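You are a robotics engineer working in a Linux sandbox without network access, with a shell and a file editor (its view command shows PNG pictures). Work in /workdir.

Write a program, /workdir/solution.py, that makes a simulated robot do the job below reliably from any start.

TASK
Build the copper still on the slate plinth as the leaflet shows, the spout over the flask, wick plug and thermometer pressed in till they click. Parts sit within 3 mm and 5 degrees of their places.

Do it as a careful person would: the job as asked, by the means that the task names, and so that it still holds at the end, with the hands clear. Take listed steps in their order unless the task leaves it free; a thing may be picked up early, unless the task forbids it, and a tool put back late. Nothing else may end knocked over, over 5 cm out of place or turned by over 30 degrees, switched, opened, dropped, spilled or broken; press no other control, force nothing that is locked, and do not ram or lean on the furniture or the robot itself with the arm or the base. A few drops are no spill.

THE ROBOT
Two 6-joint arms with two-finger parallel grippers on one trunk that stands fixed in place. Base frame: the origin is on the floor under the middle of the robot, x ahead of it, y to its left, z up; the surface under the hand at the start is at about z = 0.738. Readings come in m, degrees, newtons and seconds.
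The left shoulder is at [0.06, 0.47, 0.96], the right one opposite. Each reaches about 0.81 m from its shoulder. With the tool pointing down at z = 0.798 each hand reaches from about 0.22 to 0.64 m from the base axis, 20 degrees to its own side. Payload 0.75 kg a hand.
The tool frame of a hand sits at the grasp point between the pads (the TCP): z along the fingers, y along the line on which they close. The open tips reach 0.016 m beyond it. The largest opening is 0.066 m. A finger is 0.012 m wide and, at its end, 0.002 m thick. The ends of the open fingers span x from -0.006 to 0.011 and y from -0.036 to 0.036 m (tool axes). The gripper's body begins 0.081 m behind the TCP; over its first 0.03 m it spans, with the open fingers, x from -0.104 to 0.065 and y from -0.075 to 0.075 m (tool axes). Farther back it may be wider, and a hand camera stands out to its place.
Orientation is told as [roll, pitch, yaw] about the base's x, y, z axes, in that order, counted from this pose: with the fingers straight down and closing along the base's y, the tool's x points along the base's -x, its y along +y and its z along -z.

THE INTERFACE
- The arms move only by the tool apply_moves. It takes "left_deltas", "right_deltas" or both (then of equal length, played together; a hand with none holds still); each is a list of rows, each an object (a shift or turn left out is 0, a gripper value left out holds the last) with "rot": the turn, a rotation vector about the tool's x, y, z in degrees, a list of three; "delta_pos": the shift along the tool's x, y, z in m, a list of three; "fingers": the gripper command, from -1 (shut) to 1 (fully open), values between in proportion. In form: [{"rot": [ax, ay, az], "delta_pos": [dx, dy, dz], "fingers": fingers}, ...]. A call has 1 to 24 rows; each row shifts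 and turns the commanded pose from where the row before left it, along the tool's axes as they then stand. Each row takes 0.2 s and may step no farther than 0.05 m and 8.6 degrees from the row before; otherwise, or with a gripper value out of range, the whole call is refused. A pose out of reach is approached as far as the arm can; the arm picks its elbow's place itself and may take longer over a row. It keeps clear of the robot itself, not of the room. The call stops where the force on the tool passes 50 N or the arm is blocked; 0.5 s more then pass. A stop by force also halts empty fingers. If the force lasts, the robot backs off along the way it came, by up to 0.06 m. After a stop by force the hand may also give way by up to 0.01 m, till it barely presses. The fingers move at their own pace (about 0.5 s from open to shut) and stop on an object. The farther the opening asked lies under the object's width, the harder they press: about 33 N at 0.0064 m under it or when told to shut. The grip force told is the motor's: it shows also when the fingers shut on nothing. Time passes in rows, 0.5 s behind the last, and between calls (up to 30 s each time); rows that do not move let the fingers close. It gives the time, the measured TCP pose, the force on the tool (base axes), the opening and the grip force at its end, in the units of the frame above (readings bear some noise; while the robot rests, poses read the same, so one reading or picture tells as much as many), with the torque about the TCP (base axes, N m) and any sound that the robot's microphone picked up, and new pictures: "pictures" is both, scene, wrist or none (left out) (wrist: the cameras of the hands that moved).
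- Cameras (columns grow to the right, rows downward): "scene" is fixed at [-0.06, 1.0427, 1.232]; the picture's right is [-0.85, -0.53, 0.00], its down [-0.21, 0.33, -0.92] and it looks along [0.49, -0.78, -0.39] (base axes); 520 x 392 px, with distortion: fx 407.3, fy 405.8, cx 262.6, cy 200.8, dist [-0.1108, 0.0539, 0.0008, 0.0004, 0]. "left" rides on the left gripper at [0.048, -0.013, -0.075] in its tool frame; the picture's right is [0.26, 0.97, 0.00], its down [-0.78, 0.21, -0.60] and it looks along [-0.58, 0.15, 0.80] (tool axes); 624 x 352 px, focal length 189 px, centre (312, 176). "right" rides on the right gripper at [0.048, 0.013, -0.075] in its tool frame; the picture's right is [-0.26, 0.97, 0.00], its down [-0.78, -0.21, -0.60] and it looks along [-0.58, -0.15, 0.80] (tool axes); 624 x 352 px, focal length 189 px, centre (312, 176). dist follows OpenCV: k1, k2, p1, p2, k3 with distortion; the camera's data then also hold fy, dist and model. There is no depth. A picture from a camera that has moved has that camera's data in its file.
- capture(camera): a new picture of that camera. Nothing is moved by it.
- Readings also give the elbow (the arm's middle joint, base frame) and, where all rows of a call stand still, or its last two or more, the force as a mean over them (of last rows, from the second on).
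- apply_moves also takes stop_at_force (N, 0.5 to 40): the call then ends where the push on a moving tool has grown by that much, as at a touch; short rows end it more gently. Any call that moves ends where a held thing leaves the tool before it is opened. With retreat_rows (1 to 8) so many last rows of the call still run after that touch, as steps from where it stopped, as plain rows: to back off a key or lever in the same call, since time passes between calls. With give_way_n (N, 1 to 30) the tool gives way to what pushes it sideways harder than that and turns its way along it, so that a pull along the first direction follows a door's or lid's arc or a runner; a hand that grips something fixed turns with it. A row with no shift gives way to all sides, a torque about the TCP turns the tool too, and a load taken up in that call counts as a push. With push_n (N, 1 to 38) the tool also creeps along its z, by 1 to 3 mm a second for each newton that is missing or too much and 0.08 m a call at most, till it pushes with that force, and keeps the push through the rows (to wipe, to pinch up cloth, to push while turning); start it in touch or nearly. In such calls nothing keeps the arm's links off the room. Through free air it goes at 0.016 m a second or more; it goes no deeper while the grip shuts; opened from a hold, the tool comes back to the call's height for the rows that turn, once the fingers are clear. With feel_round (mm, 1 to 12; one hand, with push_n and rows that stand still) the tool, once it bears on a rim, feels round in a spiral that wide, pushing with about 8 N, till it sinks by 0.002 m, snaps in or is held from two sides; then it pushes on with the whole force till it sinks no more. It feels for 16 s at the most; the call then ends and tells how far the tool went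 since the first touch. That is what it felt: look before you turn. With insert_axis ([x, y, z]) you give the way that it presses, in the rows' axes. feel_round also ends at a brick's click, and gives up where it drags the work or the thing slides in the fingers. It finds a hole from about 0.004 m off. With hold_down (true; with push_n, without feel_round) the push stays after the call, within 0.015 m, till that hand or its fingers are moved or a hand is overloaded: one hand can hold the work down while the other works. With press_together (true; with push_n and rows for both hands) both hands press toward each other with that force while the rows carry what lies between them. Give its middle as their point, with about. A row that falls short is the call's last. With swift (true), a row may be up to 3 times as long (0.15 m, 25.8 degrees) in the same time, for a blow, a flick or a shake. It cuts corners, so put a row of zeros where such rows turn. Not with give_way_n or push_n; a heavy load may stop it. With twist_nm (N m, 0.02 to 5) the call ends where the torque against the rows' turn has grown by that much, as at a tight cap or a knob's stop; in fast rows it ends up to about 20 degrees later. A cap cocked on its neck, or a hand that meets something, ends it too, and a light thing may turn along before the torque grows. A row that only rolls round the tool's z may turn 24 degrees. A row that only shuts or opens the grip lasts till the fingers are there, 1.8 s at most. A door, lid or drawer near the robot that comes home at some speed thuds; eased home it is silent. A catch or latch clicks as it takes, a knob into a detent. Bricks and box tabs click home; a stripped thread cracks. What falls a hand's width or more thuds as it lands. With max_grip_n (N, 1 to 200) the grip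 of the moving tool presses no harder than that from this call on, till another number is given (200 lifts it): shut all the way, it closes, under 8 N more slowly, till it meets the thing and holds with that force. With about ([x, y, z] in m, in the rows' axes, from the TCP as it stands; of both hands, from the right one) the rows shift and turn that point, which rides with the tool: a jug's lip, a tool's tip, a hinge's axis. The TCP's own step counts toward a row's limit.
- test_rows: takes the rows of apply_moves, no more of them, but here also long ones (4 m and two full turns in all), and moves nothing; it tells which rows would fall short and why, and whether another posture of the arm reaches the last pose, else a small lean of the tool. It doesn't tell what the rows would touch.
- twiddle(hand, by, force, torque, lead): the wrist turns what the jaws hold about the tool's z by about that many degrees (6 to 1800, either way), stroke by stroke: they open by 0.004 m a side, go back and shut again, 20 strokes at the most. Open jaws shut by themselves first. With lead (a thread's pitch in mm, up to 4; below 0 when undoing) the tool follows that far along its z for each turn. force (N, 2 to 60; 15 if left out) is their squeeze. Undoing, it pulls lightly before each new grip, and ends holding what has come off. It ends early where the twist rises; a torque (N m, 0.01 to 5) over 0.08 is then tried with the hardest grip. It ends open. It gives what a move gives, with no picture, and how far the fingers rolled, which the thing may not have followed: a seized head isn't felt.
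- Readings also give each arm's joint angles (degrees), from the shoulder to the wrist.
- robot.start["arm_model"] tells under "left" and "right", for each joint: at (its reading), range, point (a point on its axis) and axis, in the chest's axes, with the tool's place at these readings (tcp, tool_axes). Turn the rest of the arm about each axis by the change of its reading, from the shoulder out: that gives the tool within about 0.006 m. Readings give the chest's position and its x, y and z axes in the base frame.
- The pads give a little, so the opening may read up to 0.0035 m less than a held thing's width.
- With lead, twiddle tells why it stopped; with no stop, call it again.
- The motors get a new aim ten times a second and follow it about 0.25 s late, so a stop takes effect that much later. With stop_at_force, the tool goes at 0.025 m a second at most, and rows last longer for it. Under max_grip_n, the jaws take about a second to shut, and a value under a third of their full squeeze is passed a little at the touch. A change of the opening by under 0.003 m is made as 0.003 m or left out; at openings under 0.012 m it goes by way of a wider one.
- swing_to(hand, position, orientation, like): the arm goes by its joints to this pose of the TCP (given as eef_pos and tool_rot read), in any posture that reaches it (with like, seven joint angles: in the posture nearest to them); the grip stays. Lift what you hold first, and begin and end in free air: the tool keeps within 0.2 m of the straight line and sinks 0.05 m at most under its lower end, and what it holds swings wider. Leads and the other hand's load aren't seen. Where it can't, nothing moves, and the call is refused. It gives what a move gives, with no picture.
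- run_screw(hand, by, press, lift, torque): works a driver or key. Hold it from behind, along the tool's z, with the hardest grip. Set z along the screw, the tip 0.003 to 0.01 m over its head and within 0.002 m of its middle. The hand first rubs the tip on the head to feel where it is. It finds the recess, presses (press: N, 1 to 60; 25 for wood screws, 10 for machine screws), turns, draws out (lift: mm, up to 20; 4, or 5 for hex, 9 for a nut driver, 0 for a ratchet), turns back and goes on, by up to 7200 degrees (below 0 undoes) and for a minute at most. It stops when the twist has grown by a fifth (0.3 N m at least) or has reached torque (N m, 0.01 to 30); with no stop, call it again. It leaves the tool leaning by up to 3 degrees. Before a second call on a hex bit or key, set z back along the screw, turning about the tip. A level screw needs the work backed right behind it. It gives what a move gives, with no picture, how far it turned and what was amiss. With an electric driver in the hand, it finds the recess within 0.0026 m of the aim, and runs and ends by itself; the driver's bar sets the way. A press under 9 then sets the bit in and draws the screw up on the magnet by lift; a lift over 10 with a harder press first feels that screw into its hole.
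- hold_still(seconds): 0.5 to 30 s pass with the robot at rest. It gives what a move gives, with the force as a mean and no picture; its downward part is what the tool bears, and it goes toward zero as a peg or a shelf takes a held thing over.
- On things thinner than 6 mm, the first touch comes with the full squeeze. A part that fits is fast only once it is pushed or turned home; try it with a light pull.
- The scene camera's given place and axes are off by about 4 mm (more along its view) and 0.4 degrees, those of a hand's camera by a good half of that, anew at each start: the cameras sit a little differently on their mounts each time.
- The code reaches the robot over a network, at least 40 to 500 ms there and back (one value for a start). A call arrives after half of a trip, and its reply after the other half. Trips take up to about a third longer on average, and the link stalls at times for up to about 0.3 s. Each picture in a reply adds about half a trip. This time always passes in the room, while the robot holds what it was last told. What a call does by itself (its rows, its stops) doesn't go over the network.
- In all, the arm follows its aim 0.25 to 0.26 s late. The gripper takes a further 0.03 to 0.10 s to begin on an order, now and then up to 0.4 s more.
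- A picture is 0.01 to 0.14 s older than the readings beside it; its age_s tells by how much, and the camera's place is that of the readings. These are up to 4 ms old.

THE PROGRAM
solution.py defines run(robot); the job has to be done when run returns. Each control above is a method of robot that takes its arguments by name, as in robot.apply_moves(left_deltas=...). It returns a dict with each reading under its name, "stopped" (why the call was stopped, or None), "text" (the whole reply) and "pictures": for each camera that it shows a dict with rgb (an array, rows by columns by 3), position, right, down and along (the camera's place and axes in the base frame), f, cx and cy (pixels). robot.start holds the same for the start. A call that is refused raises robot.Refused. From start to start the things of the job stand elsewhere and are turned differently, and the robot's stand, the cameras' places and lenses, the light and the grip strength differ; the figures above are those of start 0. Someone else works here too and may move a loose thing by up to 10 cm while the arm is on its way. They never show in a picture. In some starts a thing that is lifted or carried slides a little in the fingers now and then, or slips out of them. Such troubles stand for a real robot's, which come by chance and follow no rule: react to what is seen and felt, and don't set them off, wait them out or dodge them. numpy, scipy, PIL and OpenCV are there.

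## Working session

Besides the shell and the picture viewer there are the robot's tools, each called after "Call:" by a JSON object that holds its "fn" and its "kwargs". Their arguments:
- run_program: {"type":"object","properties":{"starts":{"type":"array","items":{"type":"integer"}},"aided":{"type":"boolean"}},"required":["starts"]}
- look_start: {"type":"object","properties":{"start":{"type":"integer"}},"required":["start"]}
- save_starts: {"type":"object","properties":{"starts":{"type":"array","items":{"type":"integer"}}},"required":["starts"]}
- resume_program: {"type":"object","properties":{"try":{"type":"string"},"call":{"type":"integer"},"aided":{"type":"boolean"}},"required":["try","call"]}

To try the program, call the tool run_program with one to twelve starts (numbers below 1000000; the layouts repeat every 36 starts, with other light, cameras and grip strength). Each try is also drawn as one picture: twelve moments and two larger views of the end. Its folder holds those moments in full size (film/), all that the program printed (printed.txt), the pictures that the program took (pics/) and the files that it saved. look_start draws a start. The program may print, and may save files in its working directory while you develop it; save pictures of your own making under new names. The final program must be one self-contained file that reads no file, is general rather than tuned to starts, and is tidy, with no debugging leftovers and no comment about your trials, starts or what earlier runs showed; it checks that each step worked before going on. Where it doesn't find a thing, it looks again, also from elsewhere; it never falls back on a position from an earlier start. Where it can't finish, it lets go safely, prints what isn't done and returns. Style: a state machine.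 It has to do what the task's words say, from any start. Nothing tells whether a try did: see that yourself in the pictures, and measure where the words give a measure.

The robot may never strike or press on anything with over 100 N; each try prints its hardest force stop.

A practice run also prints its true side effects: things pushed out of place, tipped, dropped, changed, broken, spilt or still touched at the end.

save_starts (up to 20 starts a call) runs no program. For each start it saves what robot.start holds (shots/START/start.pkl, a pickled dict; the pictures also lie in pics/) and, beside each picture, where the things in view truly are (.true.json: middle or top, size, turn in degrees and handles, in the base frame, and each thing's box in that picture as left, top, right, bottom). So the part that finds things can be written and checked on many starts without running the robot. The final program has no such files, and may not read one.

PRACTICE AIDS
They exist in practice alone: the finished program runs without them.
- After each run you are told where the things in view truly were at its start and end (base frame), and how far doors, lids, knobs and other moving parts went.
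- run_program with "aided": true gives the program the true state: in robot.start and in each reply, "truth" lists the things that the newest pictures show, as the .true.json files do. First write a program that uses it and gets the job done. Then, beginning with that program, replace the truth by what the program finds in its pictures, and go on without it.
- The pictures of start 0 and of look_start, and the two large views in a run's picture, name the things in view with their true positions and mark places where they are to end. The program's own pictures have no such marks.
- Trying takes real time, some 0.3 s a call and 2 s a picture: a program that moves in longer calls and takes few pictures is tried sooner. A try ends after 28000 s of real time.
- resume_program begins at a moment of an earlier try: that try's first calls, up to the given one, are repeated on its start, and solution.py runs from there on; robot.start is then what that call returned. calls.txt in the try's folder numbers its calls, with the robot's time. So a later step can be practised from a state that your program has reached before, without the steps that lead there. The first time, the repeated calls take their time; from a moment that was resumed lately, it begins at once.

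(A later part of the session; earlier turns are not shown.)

```bash
cd /workdir && wc src/* && cat ed.py && cat ds.sh
```

```text
   105    359   2700 src/a_geom.py
   197   1275   9635 src/b_solids.py
   111    927   6928 src/c_parts.py
   161    929   7328 src/d_view.py
    83    492   3563 src/e_fit.py
   313   2218  16500 src/f_arm.py
   274   1605  12925 src/g_world.py
   381   2548  19806 src/h_plan.py
   300   2022  16550 src/i_find.py
   576   3019  27505 src/j_job.py
  2501  15394 123440 total
def sub(f,a,b):
    f=f if '/' in f else [g for g in __import__('glob').glob('/workdir/src/*.py') if g.split('/')[-1].startswith(f)][0]
    s=open(f).read(); assert s.count(a)==1,(f,a,s.count(a)); open(f,'w').write(s.replace(a,b))
def between(f,a,b,new):
    f=f if '/' in f else [g for g in __import__('glob').glob('/workdir/src/*.py') if g.split('/')[-1].startswith(f)][0]
    s=open(f).read(); assert s.count(a)==1,(f,a,s.count(a)); i=s.index(a); j=s.index(b,i+1) if b else len(s); open(f,'w').write(s[:i]+new+s[j:])
#!/bin/bash
# short view of dev logs
for r in "$@"; do echo "== $r"; python - $r <<'PY'
import sys,re
o=[]
for l in open(f'/workdir/runs/{sys.argv[1]}/dev.txt'):
    w=l.split()
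    if not w: continue
    if w[0]=='approach': o.append(f"\n{w[1][:4]}@{w[3]}{w[6][0].upper()}{'' if w[7] not in('onto=table','onto=holder') else '>'+w[7][5]}{'s' if w[8]!='risk=0' else ''}c{float(w[9][5:]):.0f}")
    elif w[0] in('survey','inspect','retry','push_home','put_aside'): o.append(w[0][:4]+'@'+w[w.index('call')+1])
    elif w[0] in('TROUBLE','REFUSED','Not','The','Traceback'): o.append('<'+l.strip()[:70]+'>')
    elif w[0]=='SOUND': o.append(w[3].strip("']")+w[1])
    elif w[0]=='stray': o.append(re.sub(' +',' ',l.strip()))
    elif w[0]=='find' and w[2]=='no': o.append('no-'+w[1][:4])
    elif w[0]=='find' and '*' not in w[3] and w[1]!='holder': o.append('?'+w[1][:4])
    elif w[0]=='true':
        v=[[float(x) for x in g.split()] for g in re.findall(r'\[([^\]]*)\]',l)]; h=lambda a:(a[0]**2+a[1]**2)**.5
        o.append(f"t{v[0][0]:.0f} s{h(v[1]):.1f}{'' if abs(v[1][2])<1.1 else f'z{v[1][2]:.0f}'} p{h(v[2]):.1f} e{h(v[3]):.1f}")
print(' '.join(o).replace(' \n',' | '))
PY
done
```

```bash
cd /workdir && cat src/j_*
```

```text
# ---------------------------------------------------------------- the job

# Where the left hand takes pictures of the table (x, y, lean); the right hand's places are their mirror images.
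SURVEY = [(0.26, 0.44, 0), (0.40, 0.42, 0), (0.53, 0.40, 10), (0.53, 0.20, 15), (0.50, 0.03, 28), (0.38, 0.02, 12),
          (0.39, 0.20, 0), (0.27, 0.04, 6), (0.26, 0.17, 0), (0.26, 0.30, 0)]
PLAINEST_FIRST = ["plinth", "boiler", "cooler", "coil", "pillar", "dome", "column", "burner", "holder", "pipe", "sieve",
                  "stove", "flask", "thermometer", "wick"]
ATTEMPTS = 10       # with one part
TROUBLES = 15       # in the whole job


def next_try(misses):
    """The offset (mm) at which a part most likely goes into its seat, after it bore on the rim at the misses."""
    spots = np.stack(np.meshgrid(*[np.linspace(-4, 4, 21)] * 2), -1).reshape(-1, 2)
    chance = np.exp(-0.5 * (spots ** 2).sum(1) / 1.1 ** 2) + 0.01
    for miss in misses:
        chance *= 1 - 0.85 * np.exp(-0.5 * ((spots - miss) ** 2).sum(1) / 0.9 ** 2)
    return spots[np.argmax(np.exp(-0.5 * cdist(spots, spots) ** 2 / 0.9 ** 2) @ chance)]


class Job:
    """The state machine. Each state is a method that gives the next one."""

    def __init__(self, robot):
        self.world = World(robot)
        self.step = self.leg = self.spin = self.lead = self.home = None
        self.views, self.inspected, self.anchored, self.surveys = [], [], [], 0
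        self.eyes, self.misses = [], []
        self.attempts, self.troubles, self.fumbles = dict.fromkeys(SHAPES, 0), 0, 0

    def run(self, state):
        while state:
            try:
                state = state()
            except Trouble as trouble:
                print("trouble:", trouble)
                state = self.recover

    @property
    def part(self):
        return self.world.things[self.step.name]

    # Getting about.

    def space(self, arm, *partner_at):
        world = self.world
        return Space(world, arm, arm.opening, world.bodies(arm.load), arm.load, [world.other(arm).angles, *partner_at])

    def go(self, arm, angles):
        arm.travel(self.space(arm).route(angles))

    def park(self, arm):
        if np.abs(arm.angles - REST).max() > 8:
            self.go(arm, REST)

    def go_to_any(self, space, choices):
        """Takes the arm to the first of the joint angles to which there is a way; False if there is none."""
        for q in islice(choices, 12):
            try:
                route = space.route(q)
            except Trouble:
                continue
            space.arm.travel(route)
            return True
        return False

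    def watch(self, space, point, slant, others):
        """Takes the arm to where its camera shows the point; False if there is no such place."""
        screens = [b for b in space.bodies if b.shape.distance(apply(inv(b.T), point[None]), 1.0)[0] > 0.035]

        def shows(eye):
            aside = unit(np.cross(UP, point - eye)) * 0.015
            return (not hidden(eye, point + np.array([-aside, 0 * aside, aside]), screens).any() and
                    (cdist(np.linspace(eye, point, 20)[:17], space.partner[:, :3]) - space.partner[:, 3]).min() > 0.004)

        return self.go_to_any(space, (q for q, eye in islice(viewpoints(space, point, slant, others), 150) if shows(eye)))

    # The states that find things.

    def begin(self):
        """Measures the cameras' mounts and takes the arms to rest."""
        for arm in self.world.arms:
            arm.grip(WIDEST)
            measured = self.world.measure_mount(arm)
            self.park(arm)
            if not measured:
                self.world.measure_mount(arm)
        return self.survey

    def survey(self):
        """Takes pictures from all over the table; after a search in vain, with the hands turned another way."""
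        world, swivel = self.world, (15, 80, -50)[self.surveys % 3]
        self.views, self.inspected, self.surveys = [], [], self.surveys + 1
        for arm, side in zip(world.arms, (1, -1)):
            self.park(world.other(arm))
            arm.grip(WIDEST)
            for x, y, lean in SURVEY:
                spot, space = np.array([x, side * y, world.floor + 0.225]), self.space(arm)
                away = heading(spot - arm.shoulder)
                T = pose(spot, rot(2, away) @ rot(1, 180 - lean) @ rot(2, away + side * swivel))
                choices = arm.solve_near(np.array([shifted(T, rise * UP) for rise in (0, 0.06, 0.12)]), REST)
                if self.go_to_any(space, (q for q in choices if np.isfinite(q).all() and space.gaps(q[None]).min() >= FAR)):
                    self.views.append(world.picture(arm))
            self.park(arm)
        return self.calibrate

    def calibrate(self):
        """Ties each arm to the plinth, which tells how far it is off its readings."""
        world = self.world
        for arm in world.arms[::-1] * 2:
            views = [view for view in self.views if view.arm is arm]
            if arm not in self.anchored:
                arm.hue = table_hue(views, world.floor)
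            for view in views:
                judge_colours(view, world.floor)
            if arm not in self.anchored and anchor(world, views):
                self.anchored.append(arm)
        return self.review if len(self.anchored) == 2 else self.survey if self.surveys < 6 else self.finish

    def review(self):
        """Forgets the things that the pictures don't show where they were, unless they are built in."""
        doubted = self.world.review(self.views)
        built = [thing for thing in self.world.things.values() if thing.built and thing.known and thing not in doubted]
        for thing in doubted:
            thing.known = thing.built and any(np.linalg.norm((other.T - thing.T)[:2, 3]) < 0.006 and
                                              (ORDER[other.name] > ORDER[thing.name] or thing.shape.radius < 0.035)
                                              for other in built)
        return self.search

    def homes(self, thing):
        """The poses that a thing has when it sits in another, each with that other."""
        things = self.world.things
        homes = [(seat_pose(self.world, step), things[step.base]) for step in STEPS
                 if step.name == thing.name and self.attempts[step.name]]
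        if thing.name == "pipe":
            homes.append((things["holder"].T @ PIPE_IN_HOLDER, things["holder"]))
        return [(T, base) for T, base in homes if base.known]

    def was_inspected(self, body):
        return any(np.linalg.norm(body.middle - spot) < 0.025 for spot in self.inspected)

    def locate(self, finder, thing):
        """Takes in where the thing is, if the views show that for sure; else gives the finds worth a closer look."""
        world, leads = self.world, []
        for T, base in self.homes(thing):
            body = thing.body.at(T)
            views = nearest(self.views, body)
            found = world.stray(body, views) or body
            if support(found, views, world.bodies(thing)) > (0.33 if found is body else 0.4):
                world.put(thing, found.T, scatter(1, 0.7), base)
                return []
            leads.append(Find(1.0, body, 0.2))
        rests, finds = resting_poses(thing.name), []
        for ways in (rests,) if thing.shape.radius < 0.025 else (rests[:1], rests[1:] * (self.surveys > 1 or thing.moved)):
            finds = sorted(finds + finder.finds(thing, ways), key=lambda find: -find.merit)
            for find in finds:
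                close = self.was_inspected(find.body)
                if close:
                    find.body, find.support = orient(world, find.body, ways or rests[:1], nearest(self.views, find.body))
                rivals = [other.merit for other in finds if np.linalg.norm(other.body.middle - find.body.middle) > 0.02]
                plain = upright(find.body.T) and thing.name != "wick" and find.merit > 1.3 * max(rivals, default=0)
                if (close or plain) and (find.support > 0.41 or find.merit > (0.175 if close else 0.215)):
                    world.put(thing, find.body.T, scatter(3, 0.1, 0.2, 3) if upright(find.body.T) else scatter(2, 3, 0.7, 6))
                    thing.built = False
                    return []
        return [find for find in leads + finds if find.merit > 0.07 and not self.was_inspected(find.body)]

    def search(self):
        """Looks in the pictures for all things whose place is not known."""
        world, leads = self.world, []
        missing = [world.things[name] for name in PLAINEST_FIRST if not world.things[name].known]
        finder = Finder(world, self.views)
        for thing in missing:
            leads += self.locate(finder, thing)
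        if any(thing.known for thing in missing):
            world.review(self.views)
            return self.search
        world.ground = Ground(finder)
        if leads and len(self.inspected) < 5:
            self.lead = max(leads, key=lambda find: find.merit * find.body.shape.radius ** 0.3).body
            return self.inspect
        self.views = []
        return self.choose

    def inspect(self):
        """Takes close pictures of a place where a thing may be."""
        world, spot, eyes = self.world, self.lead.middle, []
        arm = min(world.arms, key=lambda each: np.linalg.norm(each.shoulder - spot))
        self.inspected.append(spot)
        self.park(world.other(arm))
        space = self.space(arm)
        space.floor += max(thing.shape.high[2] for thing in world.things.values() if not thing.known)
        while len(eyes) < 3 and self.watch(space, spot, 62, eyes):
            self.views.append(world.look(arm)[0])
            judge_colours(self.views[-1], world.floor)
            eyes.append(arm.camera.T[:3, 3])
        return self.search

    # The states that build.

    def choose(self):
        """Picks the next step of the leaflet and plans the next move for it."""
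        world, things = self.world, self.world.things
        self.leg, self.eyes = None, []
        self.step = next((step for step in STEPS if not (things[step.name].built and things[step.name].known)), None)
        if self.step is None or self.attempts[self.step.name] >= ATTEMPTS or self.troubles >= TROUBLES:
            return self.finish
        if not (self.part.known and things["plinth"].known):
            return self.survey if self.surveys < 4 else self.finish
        self.surveys = self.fumbles = 0
        for arm in world.arms:
            arm.snapped = False
        aside, height, lean = self.misplacement()
        if self.step.clicks and aside < 3.2 and height < self.step.depth - 1.5 and lean < 14:
            return self.push_home
        self.leg = self.preparation() or plan(world, self.step)
        self.step = self.leg.step
        self.attempts[self.step.name] += 1
        return self.approach

    def preparation(self):
        """A move that has to come before the step: the empty plinth comes nearer, or a part goes out of the way."""
        world, plinth = self.world, self.world.things["plinth"]
        if self.attempts["plinth"] < 5 and not any(thing.known and thing.parent is plinth for thing in world.things.values()):
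            leg = plan_tow(world, world.table.T @ self.home if plinth.moved else plinth.T)
            if leg:
                return leg
        for later in in_the_way(world, self.step):
            if self.attempts[later.name] < 3:
                with suppress(Trouble):
                    return plan(world, later, aside=True)
        return None

    def see_part(self, arm, slack=None):
        """Looks at the part, which may have moved within the slack."""
        if not self.world.look(arm, {self.part: slack})[1].get(self.part):
            raise Trouble(f"the {self.part.name} is not where it was")

    def misplacement(self):
        """How far the part is off its seat: aside and in height (mm), and by lean or turn (degrees)."""
        T, seat = self.part.T, seat_pose(self.world, self.step)
        off = (T - seat)[:3, 3] / MM
        return math.hypot(*off[:2]), abs(off[2]), max(angle_between(T[:3, k], seat[:3, k]) for k in (2, 0)[:1 + self.step.keyed])

    def approach(self):
        """Goes over the part and sees that it is still there."""
        world, part, arm = self.world, self.part, self.leg.arm
        self.park(world.other(arm))
        arm.grip(open_for(self.step))
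        planned, self.eyes = part.body.middle, [arm]
        self.go(arm, arm.reach(shifted(part.T @ self.leg.grip, pick_rise(self.step) * UP), self.leg.pick))
        self.see_part(arm, scatter(8, 1, 0.3, 10))
        if np.linalg.norm(part.body.middle - planned) > 0.008:
            return self.choose
        return self.tow if part.name == "plinth" else self.grasp

    def shut(self):
        arm = self.leg.arm
        arm.grip(0.0)
        if not -5.5 < arm.opening / MM - self.step.width < 2.5:
            raise Trouble(f"the fingers missed the {self.step.name}")

    def tow(self):
        """Takes the plinth by a ring and slides it nearer."""
        world, step, plinth, arm = self.world, self.step, self.part, self.leg.arm
        self.home, plinth.moved = self.home if plinth.moved else plinth.local, True
        arm.line(shifted(plinth.T @ self.leg.grip, 0.008 * UP))
        self.see_part(arm)
        arm.settle(shifted(plinth.T @ self.leg.grip, 0.004 * UP), pad_point(step), 1.0)
        arm.sink(pad_point(step), 0.012)
        arm.relax()
        self.shut()
        start, end = arm.T, self.target() @ inv(plinth.T) @ arm.T
        for share in (0.25, 0.5, 0.75, 1.0):
            hold = inv(arm.T) @ plinth.T
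            arm.line(blend(start, end, share), pace=0.15, learn=False)
            T = arm.T @ hold
            world.put(plinth, pose(np.r_[T[:2, 3], world.floor], rot(2, heading(T[:3, 0]))), scatter(3, 0.02, 0.1, 2.5))
            self.see_part(arm, scatter(8, 0, 0, 6))
        arm.relax()
        arm.grip(open_for(step))
        world.loosen(plinth, scatter(1, 0, 0, 1))
        arm.line(shifted(arm.T, 0.04 * UP), pace=0.3)
        self.see_part(arm, scatter(8, 0, 0, 6))
        return self.choose

    def grasp(self):
        """Brings the open fingers down round the part and shuts them."""
        world, step, part, arm = self.world, self.step, self.part, self.leg.arm
        pad, near = pad_point(step), (pick_rise(step) - 0.016) * UP
        arm.line(shifted(part.T @ self.leg.grip, near))
        self.see_part(arm)
        arm.settle(shifted(part.T @ self.leg.grip, near), pad, 0.8, 2.0, 1.2)
        part.moved = True
        arm.line(shifted(part.T @ self.leg.grip, 0.002 * UP), pace=0.3)
        arm.settle(part.T @ self.leg.grip, pad, 1.0, 0.9, 1.0)
        self.shut()
        world.take(arm, part)
        if not step.endwise:
            world.square(arm, pad)
        return self.lift

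    def lift(self):
        """Lifts the part and sees how it sits in the fingers."""
        arm, rise = self.leg.arm, seat_rise if self.misplacement()[0] < 10 else pick_rise
        arm.line(shifted(arm.T, rise(self.step) * UP))
        self.world.look(arm)
        return self.carry

    def target(self):
        leg = self.leg
        return seat_pose(self.world, self.step) if leg.final else leg.onto.T @ leg.goal

    def goal(self, gap=0.0, aside=(0, 0)):
        """The tool's pose that holds the part so many mm over and beside its target."""
        return shifted(self.target() @ self.spin @ inv(self.part.local), np.r_[aside, gap] * MM)

    def carry(self):
        """Takes the part over its target."""
        world, step, leg, arm = self.world, self.step, self.leg, self.leg.arm
        rise = pick_rise(step) if leg.onto is world.table else seat_rise(step)
        self.spin, leg.place = plan_carry(world, step, arm, self.target(), rise)
        self.go(arm, arm.reach(self.goal(rise / MM), leg.place))
        world.look(arm)
        return self.set_down if leg.onto is world.table else self.align

    def foot(self):
        """The point of the held part that has to meet its seat, in the tool frame."""
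        return apply(self.part.local, [0, 0, 0.042 if self.step.name == "pipe" else 0])

    def offset(self):
        """Where the foot of the held part is, from its goal (mm)."""
        arm = self.leg.arm
        return -arm.miss(self.goal(), apply(arm.T, self.foot()))[:3] / MM

    def look_with_all(self):
        """Looks with each camera that is on the work; what the part is to go on has to be there."""
        root = self.leg.onto
        while root.parent is not self.world.table:
            root = root.parent
        seen = [self.world.look(eye, {root: scatter(6, 0, 0, 5)})[1] for eye in self.eyes]
        told = [each.get(thing) for each in seen for thing in (root, self.leg.onto)]
        if False in told and True not in told:
            raise Trouble(f"the {root.name} is not where it was")

    def align(self):
        """Brings the part down close to its seat, with both cameras on it."""
        world, step, arm = self.world, self.step, self.leg.arm
        helper = world.other(arm)
        rim = apply(self.goal(step.depth + 3), self.foot())
        self.eyes, self.misses = [arm], []
        helper.grip(WIDEST)
        if self.watch(self.space(helper, self.leg.place), rim, 25, [arm.camera.T[:3, 3]]):
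            self.eyes.append(helper)
            world.look(helper)
        for gap in [step.depth + step.over + 9] + [step.depth + 9] * (step.over > 10):
            arm.line(self.goal(gap), pace=0.3)
            arm.settle(self.goal(gap), self.foot(), 1.2, 2.5)
            self.look_with_all()
        return self.insert

    def hover(self, gap, level, aside, across, **options):
        """Holds the part at that gap so that the shoulder alone will take it to aside at that level (all mm)."""
        arm = self.leg.arm
        slope = arm.slope(self.foot())
        arm.settle(self.goal(gap, aside + slope * (gap - level)), self.foot(), across, 1.6,
                   0.35 if self.step.name == "pipe" else 0.8, slope, **options)

    def sink_to(self, gap):
        return self.leg.arm.sink(self.foot(), (self.offset()[2] - gap) * MM)

    def insert(self):
        """Lines the part up just over its seat and takes it past the rim."""
        step, arm = self.step, self.leg.arm
        aside = next_try(self.misses)
        arm.line(self.goal(step.depth + 7, aside + 7 * arm.slope(self.foot())), pace=0.2)
        arm.follow([arm.angles + [0, 0.3, 0, 0, 0, 0]], pace=0.2)
        self.look_with_all()
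        self.hover(step.depth + 4, step.depth, aside, 0.45)
        if self.sink_to(-5 if step.clicks else step.depth - 3) and step.clicks:
            return self.press
        return self.lower if self.offset()[2] < step.depth - 3 else self.retry

    def retry(self):
        """The part bore on the rim: lifts it for a try a little to the side."""
        step = self.step
        self.misses.append(self.offset()[:2])
        self.leg.arm.line(self.goal(max(self.offset()[2], step.depth) + 9), pace=0.3)
        if len(self.misses) > 9:
            raise Trouble(f"the {step.name} does not go in")
        self.look_with_all()
        return self.insert

    def lower(self):
        """Lowers the part in its seat, using its play to keep the whole build true to the leaflet."""
        world, step, arm = self.world, self.step, self.leg.arm

        def aside():
            off = (drawn_place(world, step) - self.target())[:2, 3] / MM * self.leg.final
            return off * min(1.0, 1.1 / (np.linalg.norm(off) + 1e-9))

        while self.offset()[2] > 7:
            gap = self.offset()[2]
            arm.line(self.goal(max(gap - 9, 3.5), aside()), pace=0.15, learn=False)
            if self.offset()[2] > gap - 1.5 and self.sink_to(gap - 3):
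                return self.retry
        self.look_with_all()
        arm.settle(self.goal(1.3, aside()), self.foot(), 0.35, 1.0, 0.7, tries=9, learn=False)
        self.sink_to(2.2)
        return self.release if self.offset()[2] < min(0.55 * step.depth, 5) else self.retry

    def snapped(self):
        return self.step.clicks and any(arm.snapped for arm in self.world.arms)

    def bear_down(self, arm, point, most):
        """Presses harder and harder at a point (in the tool frame), till the plug has clicked and sits flat; tells each force."""
        anchor, after = arm.T, 0
        for _ in range(20):
            if arm.bearing() > (27 if after > 3 else 42 if after else most) or np.linalg.norm((arm.T - anchor)[:2, 3]) > 0.006:
                break
            arm.push(3.5, apply(arm.T, point), anchor)
            after += self.snapped()
            yield arm.bearing()

    def press(self):
        """Presses the held plug down till it clicks, or as far as the grip lets it go."""
        step, arm = self.step, self.leg.arm
        on_rim = max(self.offset()[2] - 0.8, step.depth - 2.5)
        for force in self.bear_down(arm, self.foot(), 33):
            if force > 10 and self.offset()[2] > on_rim and not self.snapped() or self.offset()[2] < -4:
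                break
        if not self.snapped():
            arm.relax()
            self.world.loosen(self.part, scatter(1, 1.5))
            self.look_with_all()
            if self.offset()[2] > step.depth - 2.5:
                return self.retry
        return self.release

    def push_home(self):
        """Presses a plug that has not clicked yet from above, with the finger tips."""
        world, step, part = self.world, self.step, self.part
        self.attempts[step.name] += 1
        arm, q = plan_push(world, step)
        R = forward(arm.shoulder, q)[:3, :3]
        tip = FINGER_TIP[0] + (FINGER_TIP[1] - FINGER_TIP[0]) * ramp(R[2, 0], 0.12, -0.12)

        def over(gap):
            return pose(apply(part.T, step.head * MM * UP) + gap * MM * UP - R @ tip, R)

        self.eyes = [arm]
        self.park(world.other(arm))
        self.go(arm, arm.reach(over(25), q))
        self.see_part(arm)
        arm.grip(PUSHING_OPENING)
        arm.line(over(12), pace=0.3)
        arm.settle(over(11), tip, 0.7, 2.0, 1.5)
        arm.line(over(3), pace=0.2)
        arm.settle(over(2.5), tip, 0.8, 1.5, 1.5, learn=False)
        arm.sink(tip, 0.012)
        list(self.bear_down(arm, tip, 40))
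        arm.relax()
        arm.line(over(25), pace=0.3)
        arm.grip(open_for(step))
        world.loosen(part, scatter(0.2, 0.2, 2.5))
        return self.check

    def set_down(self):
        """Puts the part on the table, to grip it anew."""
        arm = self.leg.arm
        arm.line(self.goal(7), pace=0.3)
        self.hover(4.5, 0, np.zeros(2), 2.0)
        if not self.sink_to(-8):
            raise Trouble(f"nothing bears the {self.step.name}")
        self.eyes = [arm]
        return self.release

    def release(self):
        """Lets go and draws the fingers up."""
        world, step, part, arm = self.world, self.step, self.part, self.leg.arm
        arm.relax()
        arm.grip(open_for(step))
        world.leave(arm, self.leg.onto)
        world.loosen(part, scatter(0.6, 1.5, 2.0, 0.5))
        if part.parent is world.table:
            world.lay(part)
        if self.leg.final:
            seat = seat_pose(world, step)
            square = pose(seat[:3, 3], turn_between(part.T[:3, 2], seat[:3, 2]) @ part.T[:3, :3])
            world.tie(part, part.parent, square, seat[:3, 3], scatter(0.2, 0.4, 2.5, 100) if step.clicks else scatter(1.2, 0.1, 0.2, 100))
        arm.line(shifted(arm.T, pick_rise(step) * UP), pace=0.3)
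        return self.check

    def check(self):
        """Sees that the part sits as it should."""
        world, step, part = self.world, self.step, self.part
        looks = [world.look(eye) for eye in self.eyes]
        moved = world.stray(part.body, [view for view, _ in looks])
        if moved:
            world.put(part, moved.T, scatter(2.5, 1.5), part.parent)
            looks = [world.look(eye) for eye in self.eyes]
            if part.parent is world.table:
                world.lay(part)
        if not any(seen.get(part) for _, seen in looks) and not self.snapped():
            raise Trouble(f"the {part.name} has not stayed where it was put")
        aside, height, lean = self.misplacement()
        true_enough = np.linalg.norm((part.T - drawn_place(world, step))[:2, 3]) < 2.2 * MM or self.attempts[step.name] >= 3
        part.built = self.snapped() if step.clicks else max(aside, height) < 2.8 and lean < 3.5 and true_enough
        return self.choose

    # The states after a mishap, and the last one.

    def recover(self):
        """Frees the hands, to look where things are now."""
        world = self.world
        self.troubles, self.fumbles = self.troubles + 1, self.fumbles + 1
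        for arm in world.arms:
            if arm.load and abs(arm.opening / MM - self.step.width) < 6 and self.fumbles < 4 and not self.is_down():
                return self.put_aside
        for arm in self.eyes:
            with suppress(Trouble):
                self.let_go(arm)
        if self.eyes:
            self.part.built |= self.snapped()
            self.part.known = self.part.built
        self.leg, self.eyes = None, []
        return self.survey if self.troubles < TROUBLES and self.surveys < 3 else self.finish

    def is_down(self):
        """Whether the held part is in its seat or on the table, where it can be let go."""
        aside, height, _ = self.misplacement()
        return self.snapped() or self.part.body.bottom < self.world.floor + 0.006 or aside < 5 and height < min(self.step.depth - 2, 10)

    def let_go(self, arm):
        """Opens the fingers, with whatever they hold let down on what is under it, and draws them up."""
        if arm.load:
            self.world.leave(arm, self.world.table)
            with suppress(Trouble):
                arm.relax()
                if arm.opening > 2 * MM and not self.is_down():
                    arm.sink(np.zeros(3), self.part.body.bottom - self.world.floor)
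        arm.grip(max(arm.opening, open_for(self.step)))
        if self.space(arm).gaps(arm.angles[None]).min() < 0.02:
            arm.line(shifted(arm.T, pick_rise(self.step) * UP), pace=0.3)

    def put_aside(self):
        """Chooses a free spot for the held part, to begin with it afresh."""
        world, step, leg = self.world, self.step, self.leg
        self.eyes = [leg.arm]
        with suppress(Trouble):
            self.park(world.other(leg.arm))
        for rest, onto in rests(world, STEPS[ORDER[step.name]]):
            if leg.final or np.linalg.norm(rest - self.target()) > 0.02:
                with suppress(Trouble):
                    plan_carry(world, step, leg.arm, rest, pick_rise(step))
                    leg.goal, leg.onto = inv(onto.T) @ rest, onto
                    aside, height, _ = self.misplacement()
                    return self.lift if aside < 10 and height < step.depth + step.over else self.carry
        raise Trouble(f"there is no free spot for the {step.name}")

    def finish(self):
        """Takes the hands clear and tells what is left undone."""
        for arm in self.world.arms * 2:
            with suppress(Trouble):
                self.park(arm)
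        things = self.world.things
        missing = [step.name for step in STEPS if not (things[step.name].built and things[step.name].known)]
        print("Not in place: " + ", ".join(missing) if missing else "The still is built.")
        return None


def run(robot):
    job = Job(robot)
    job.run(job.begin)
```

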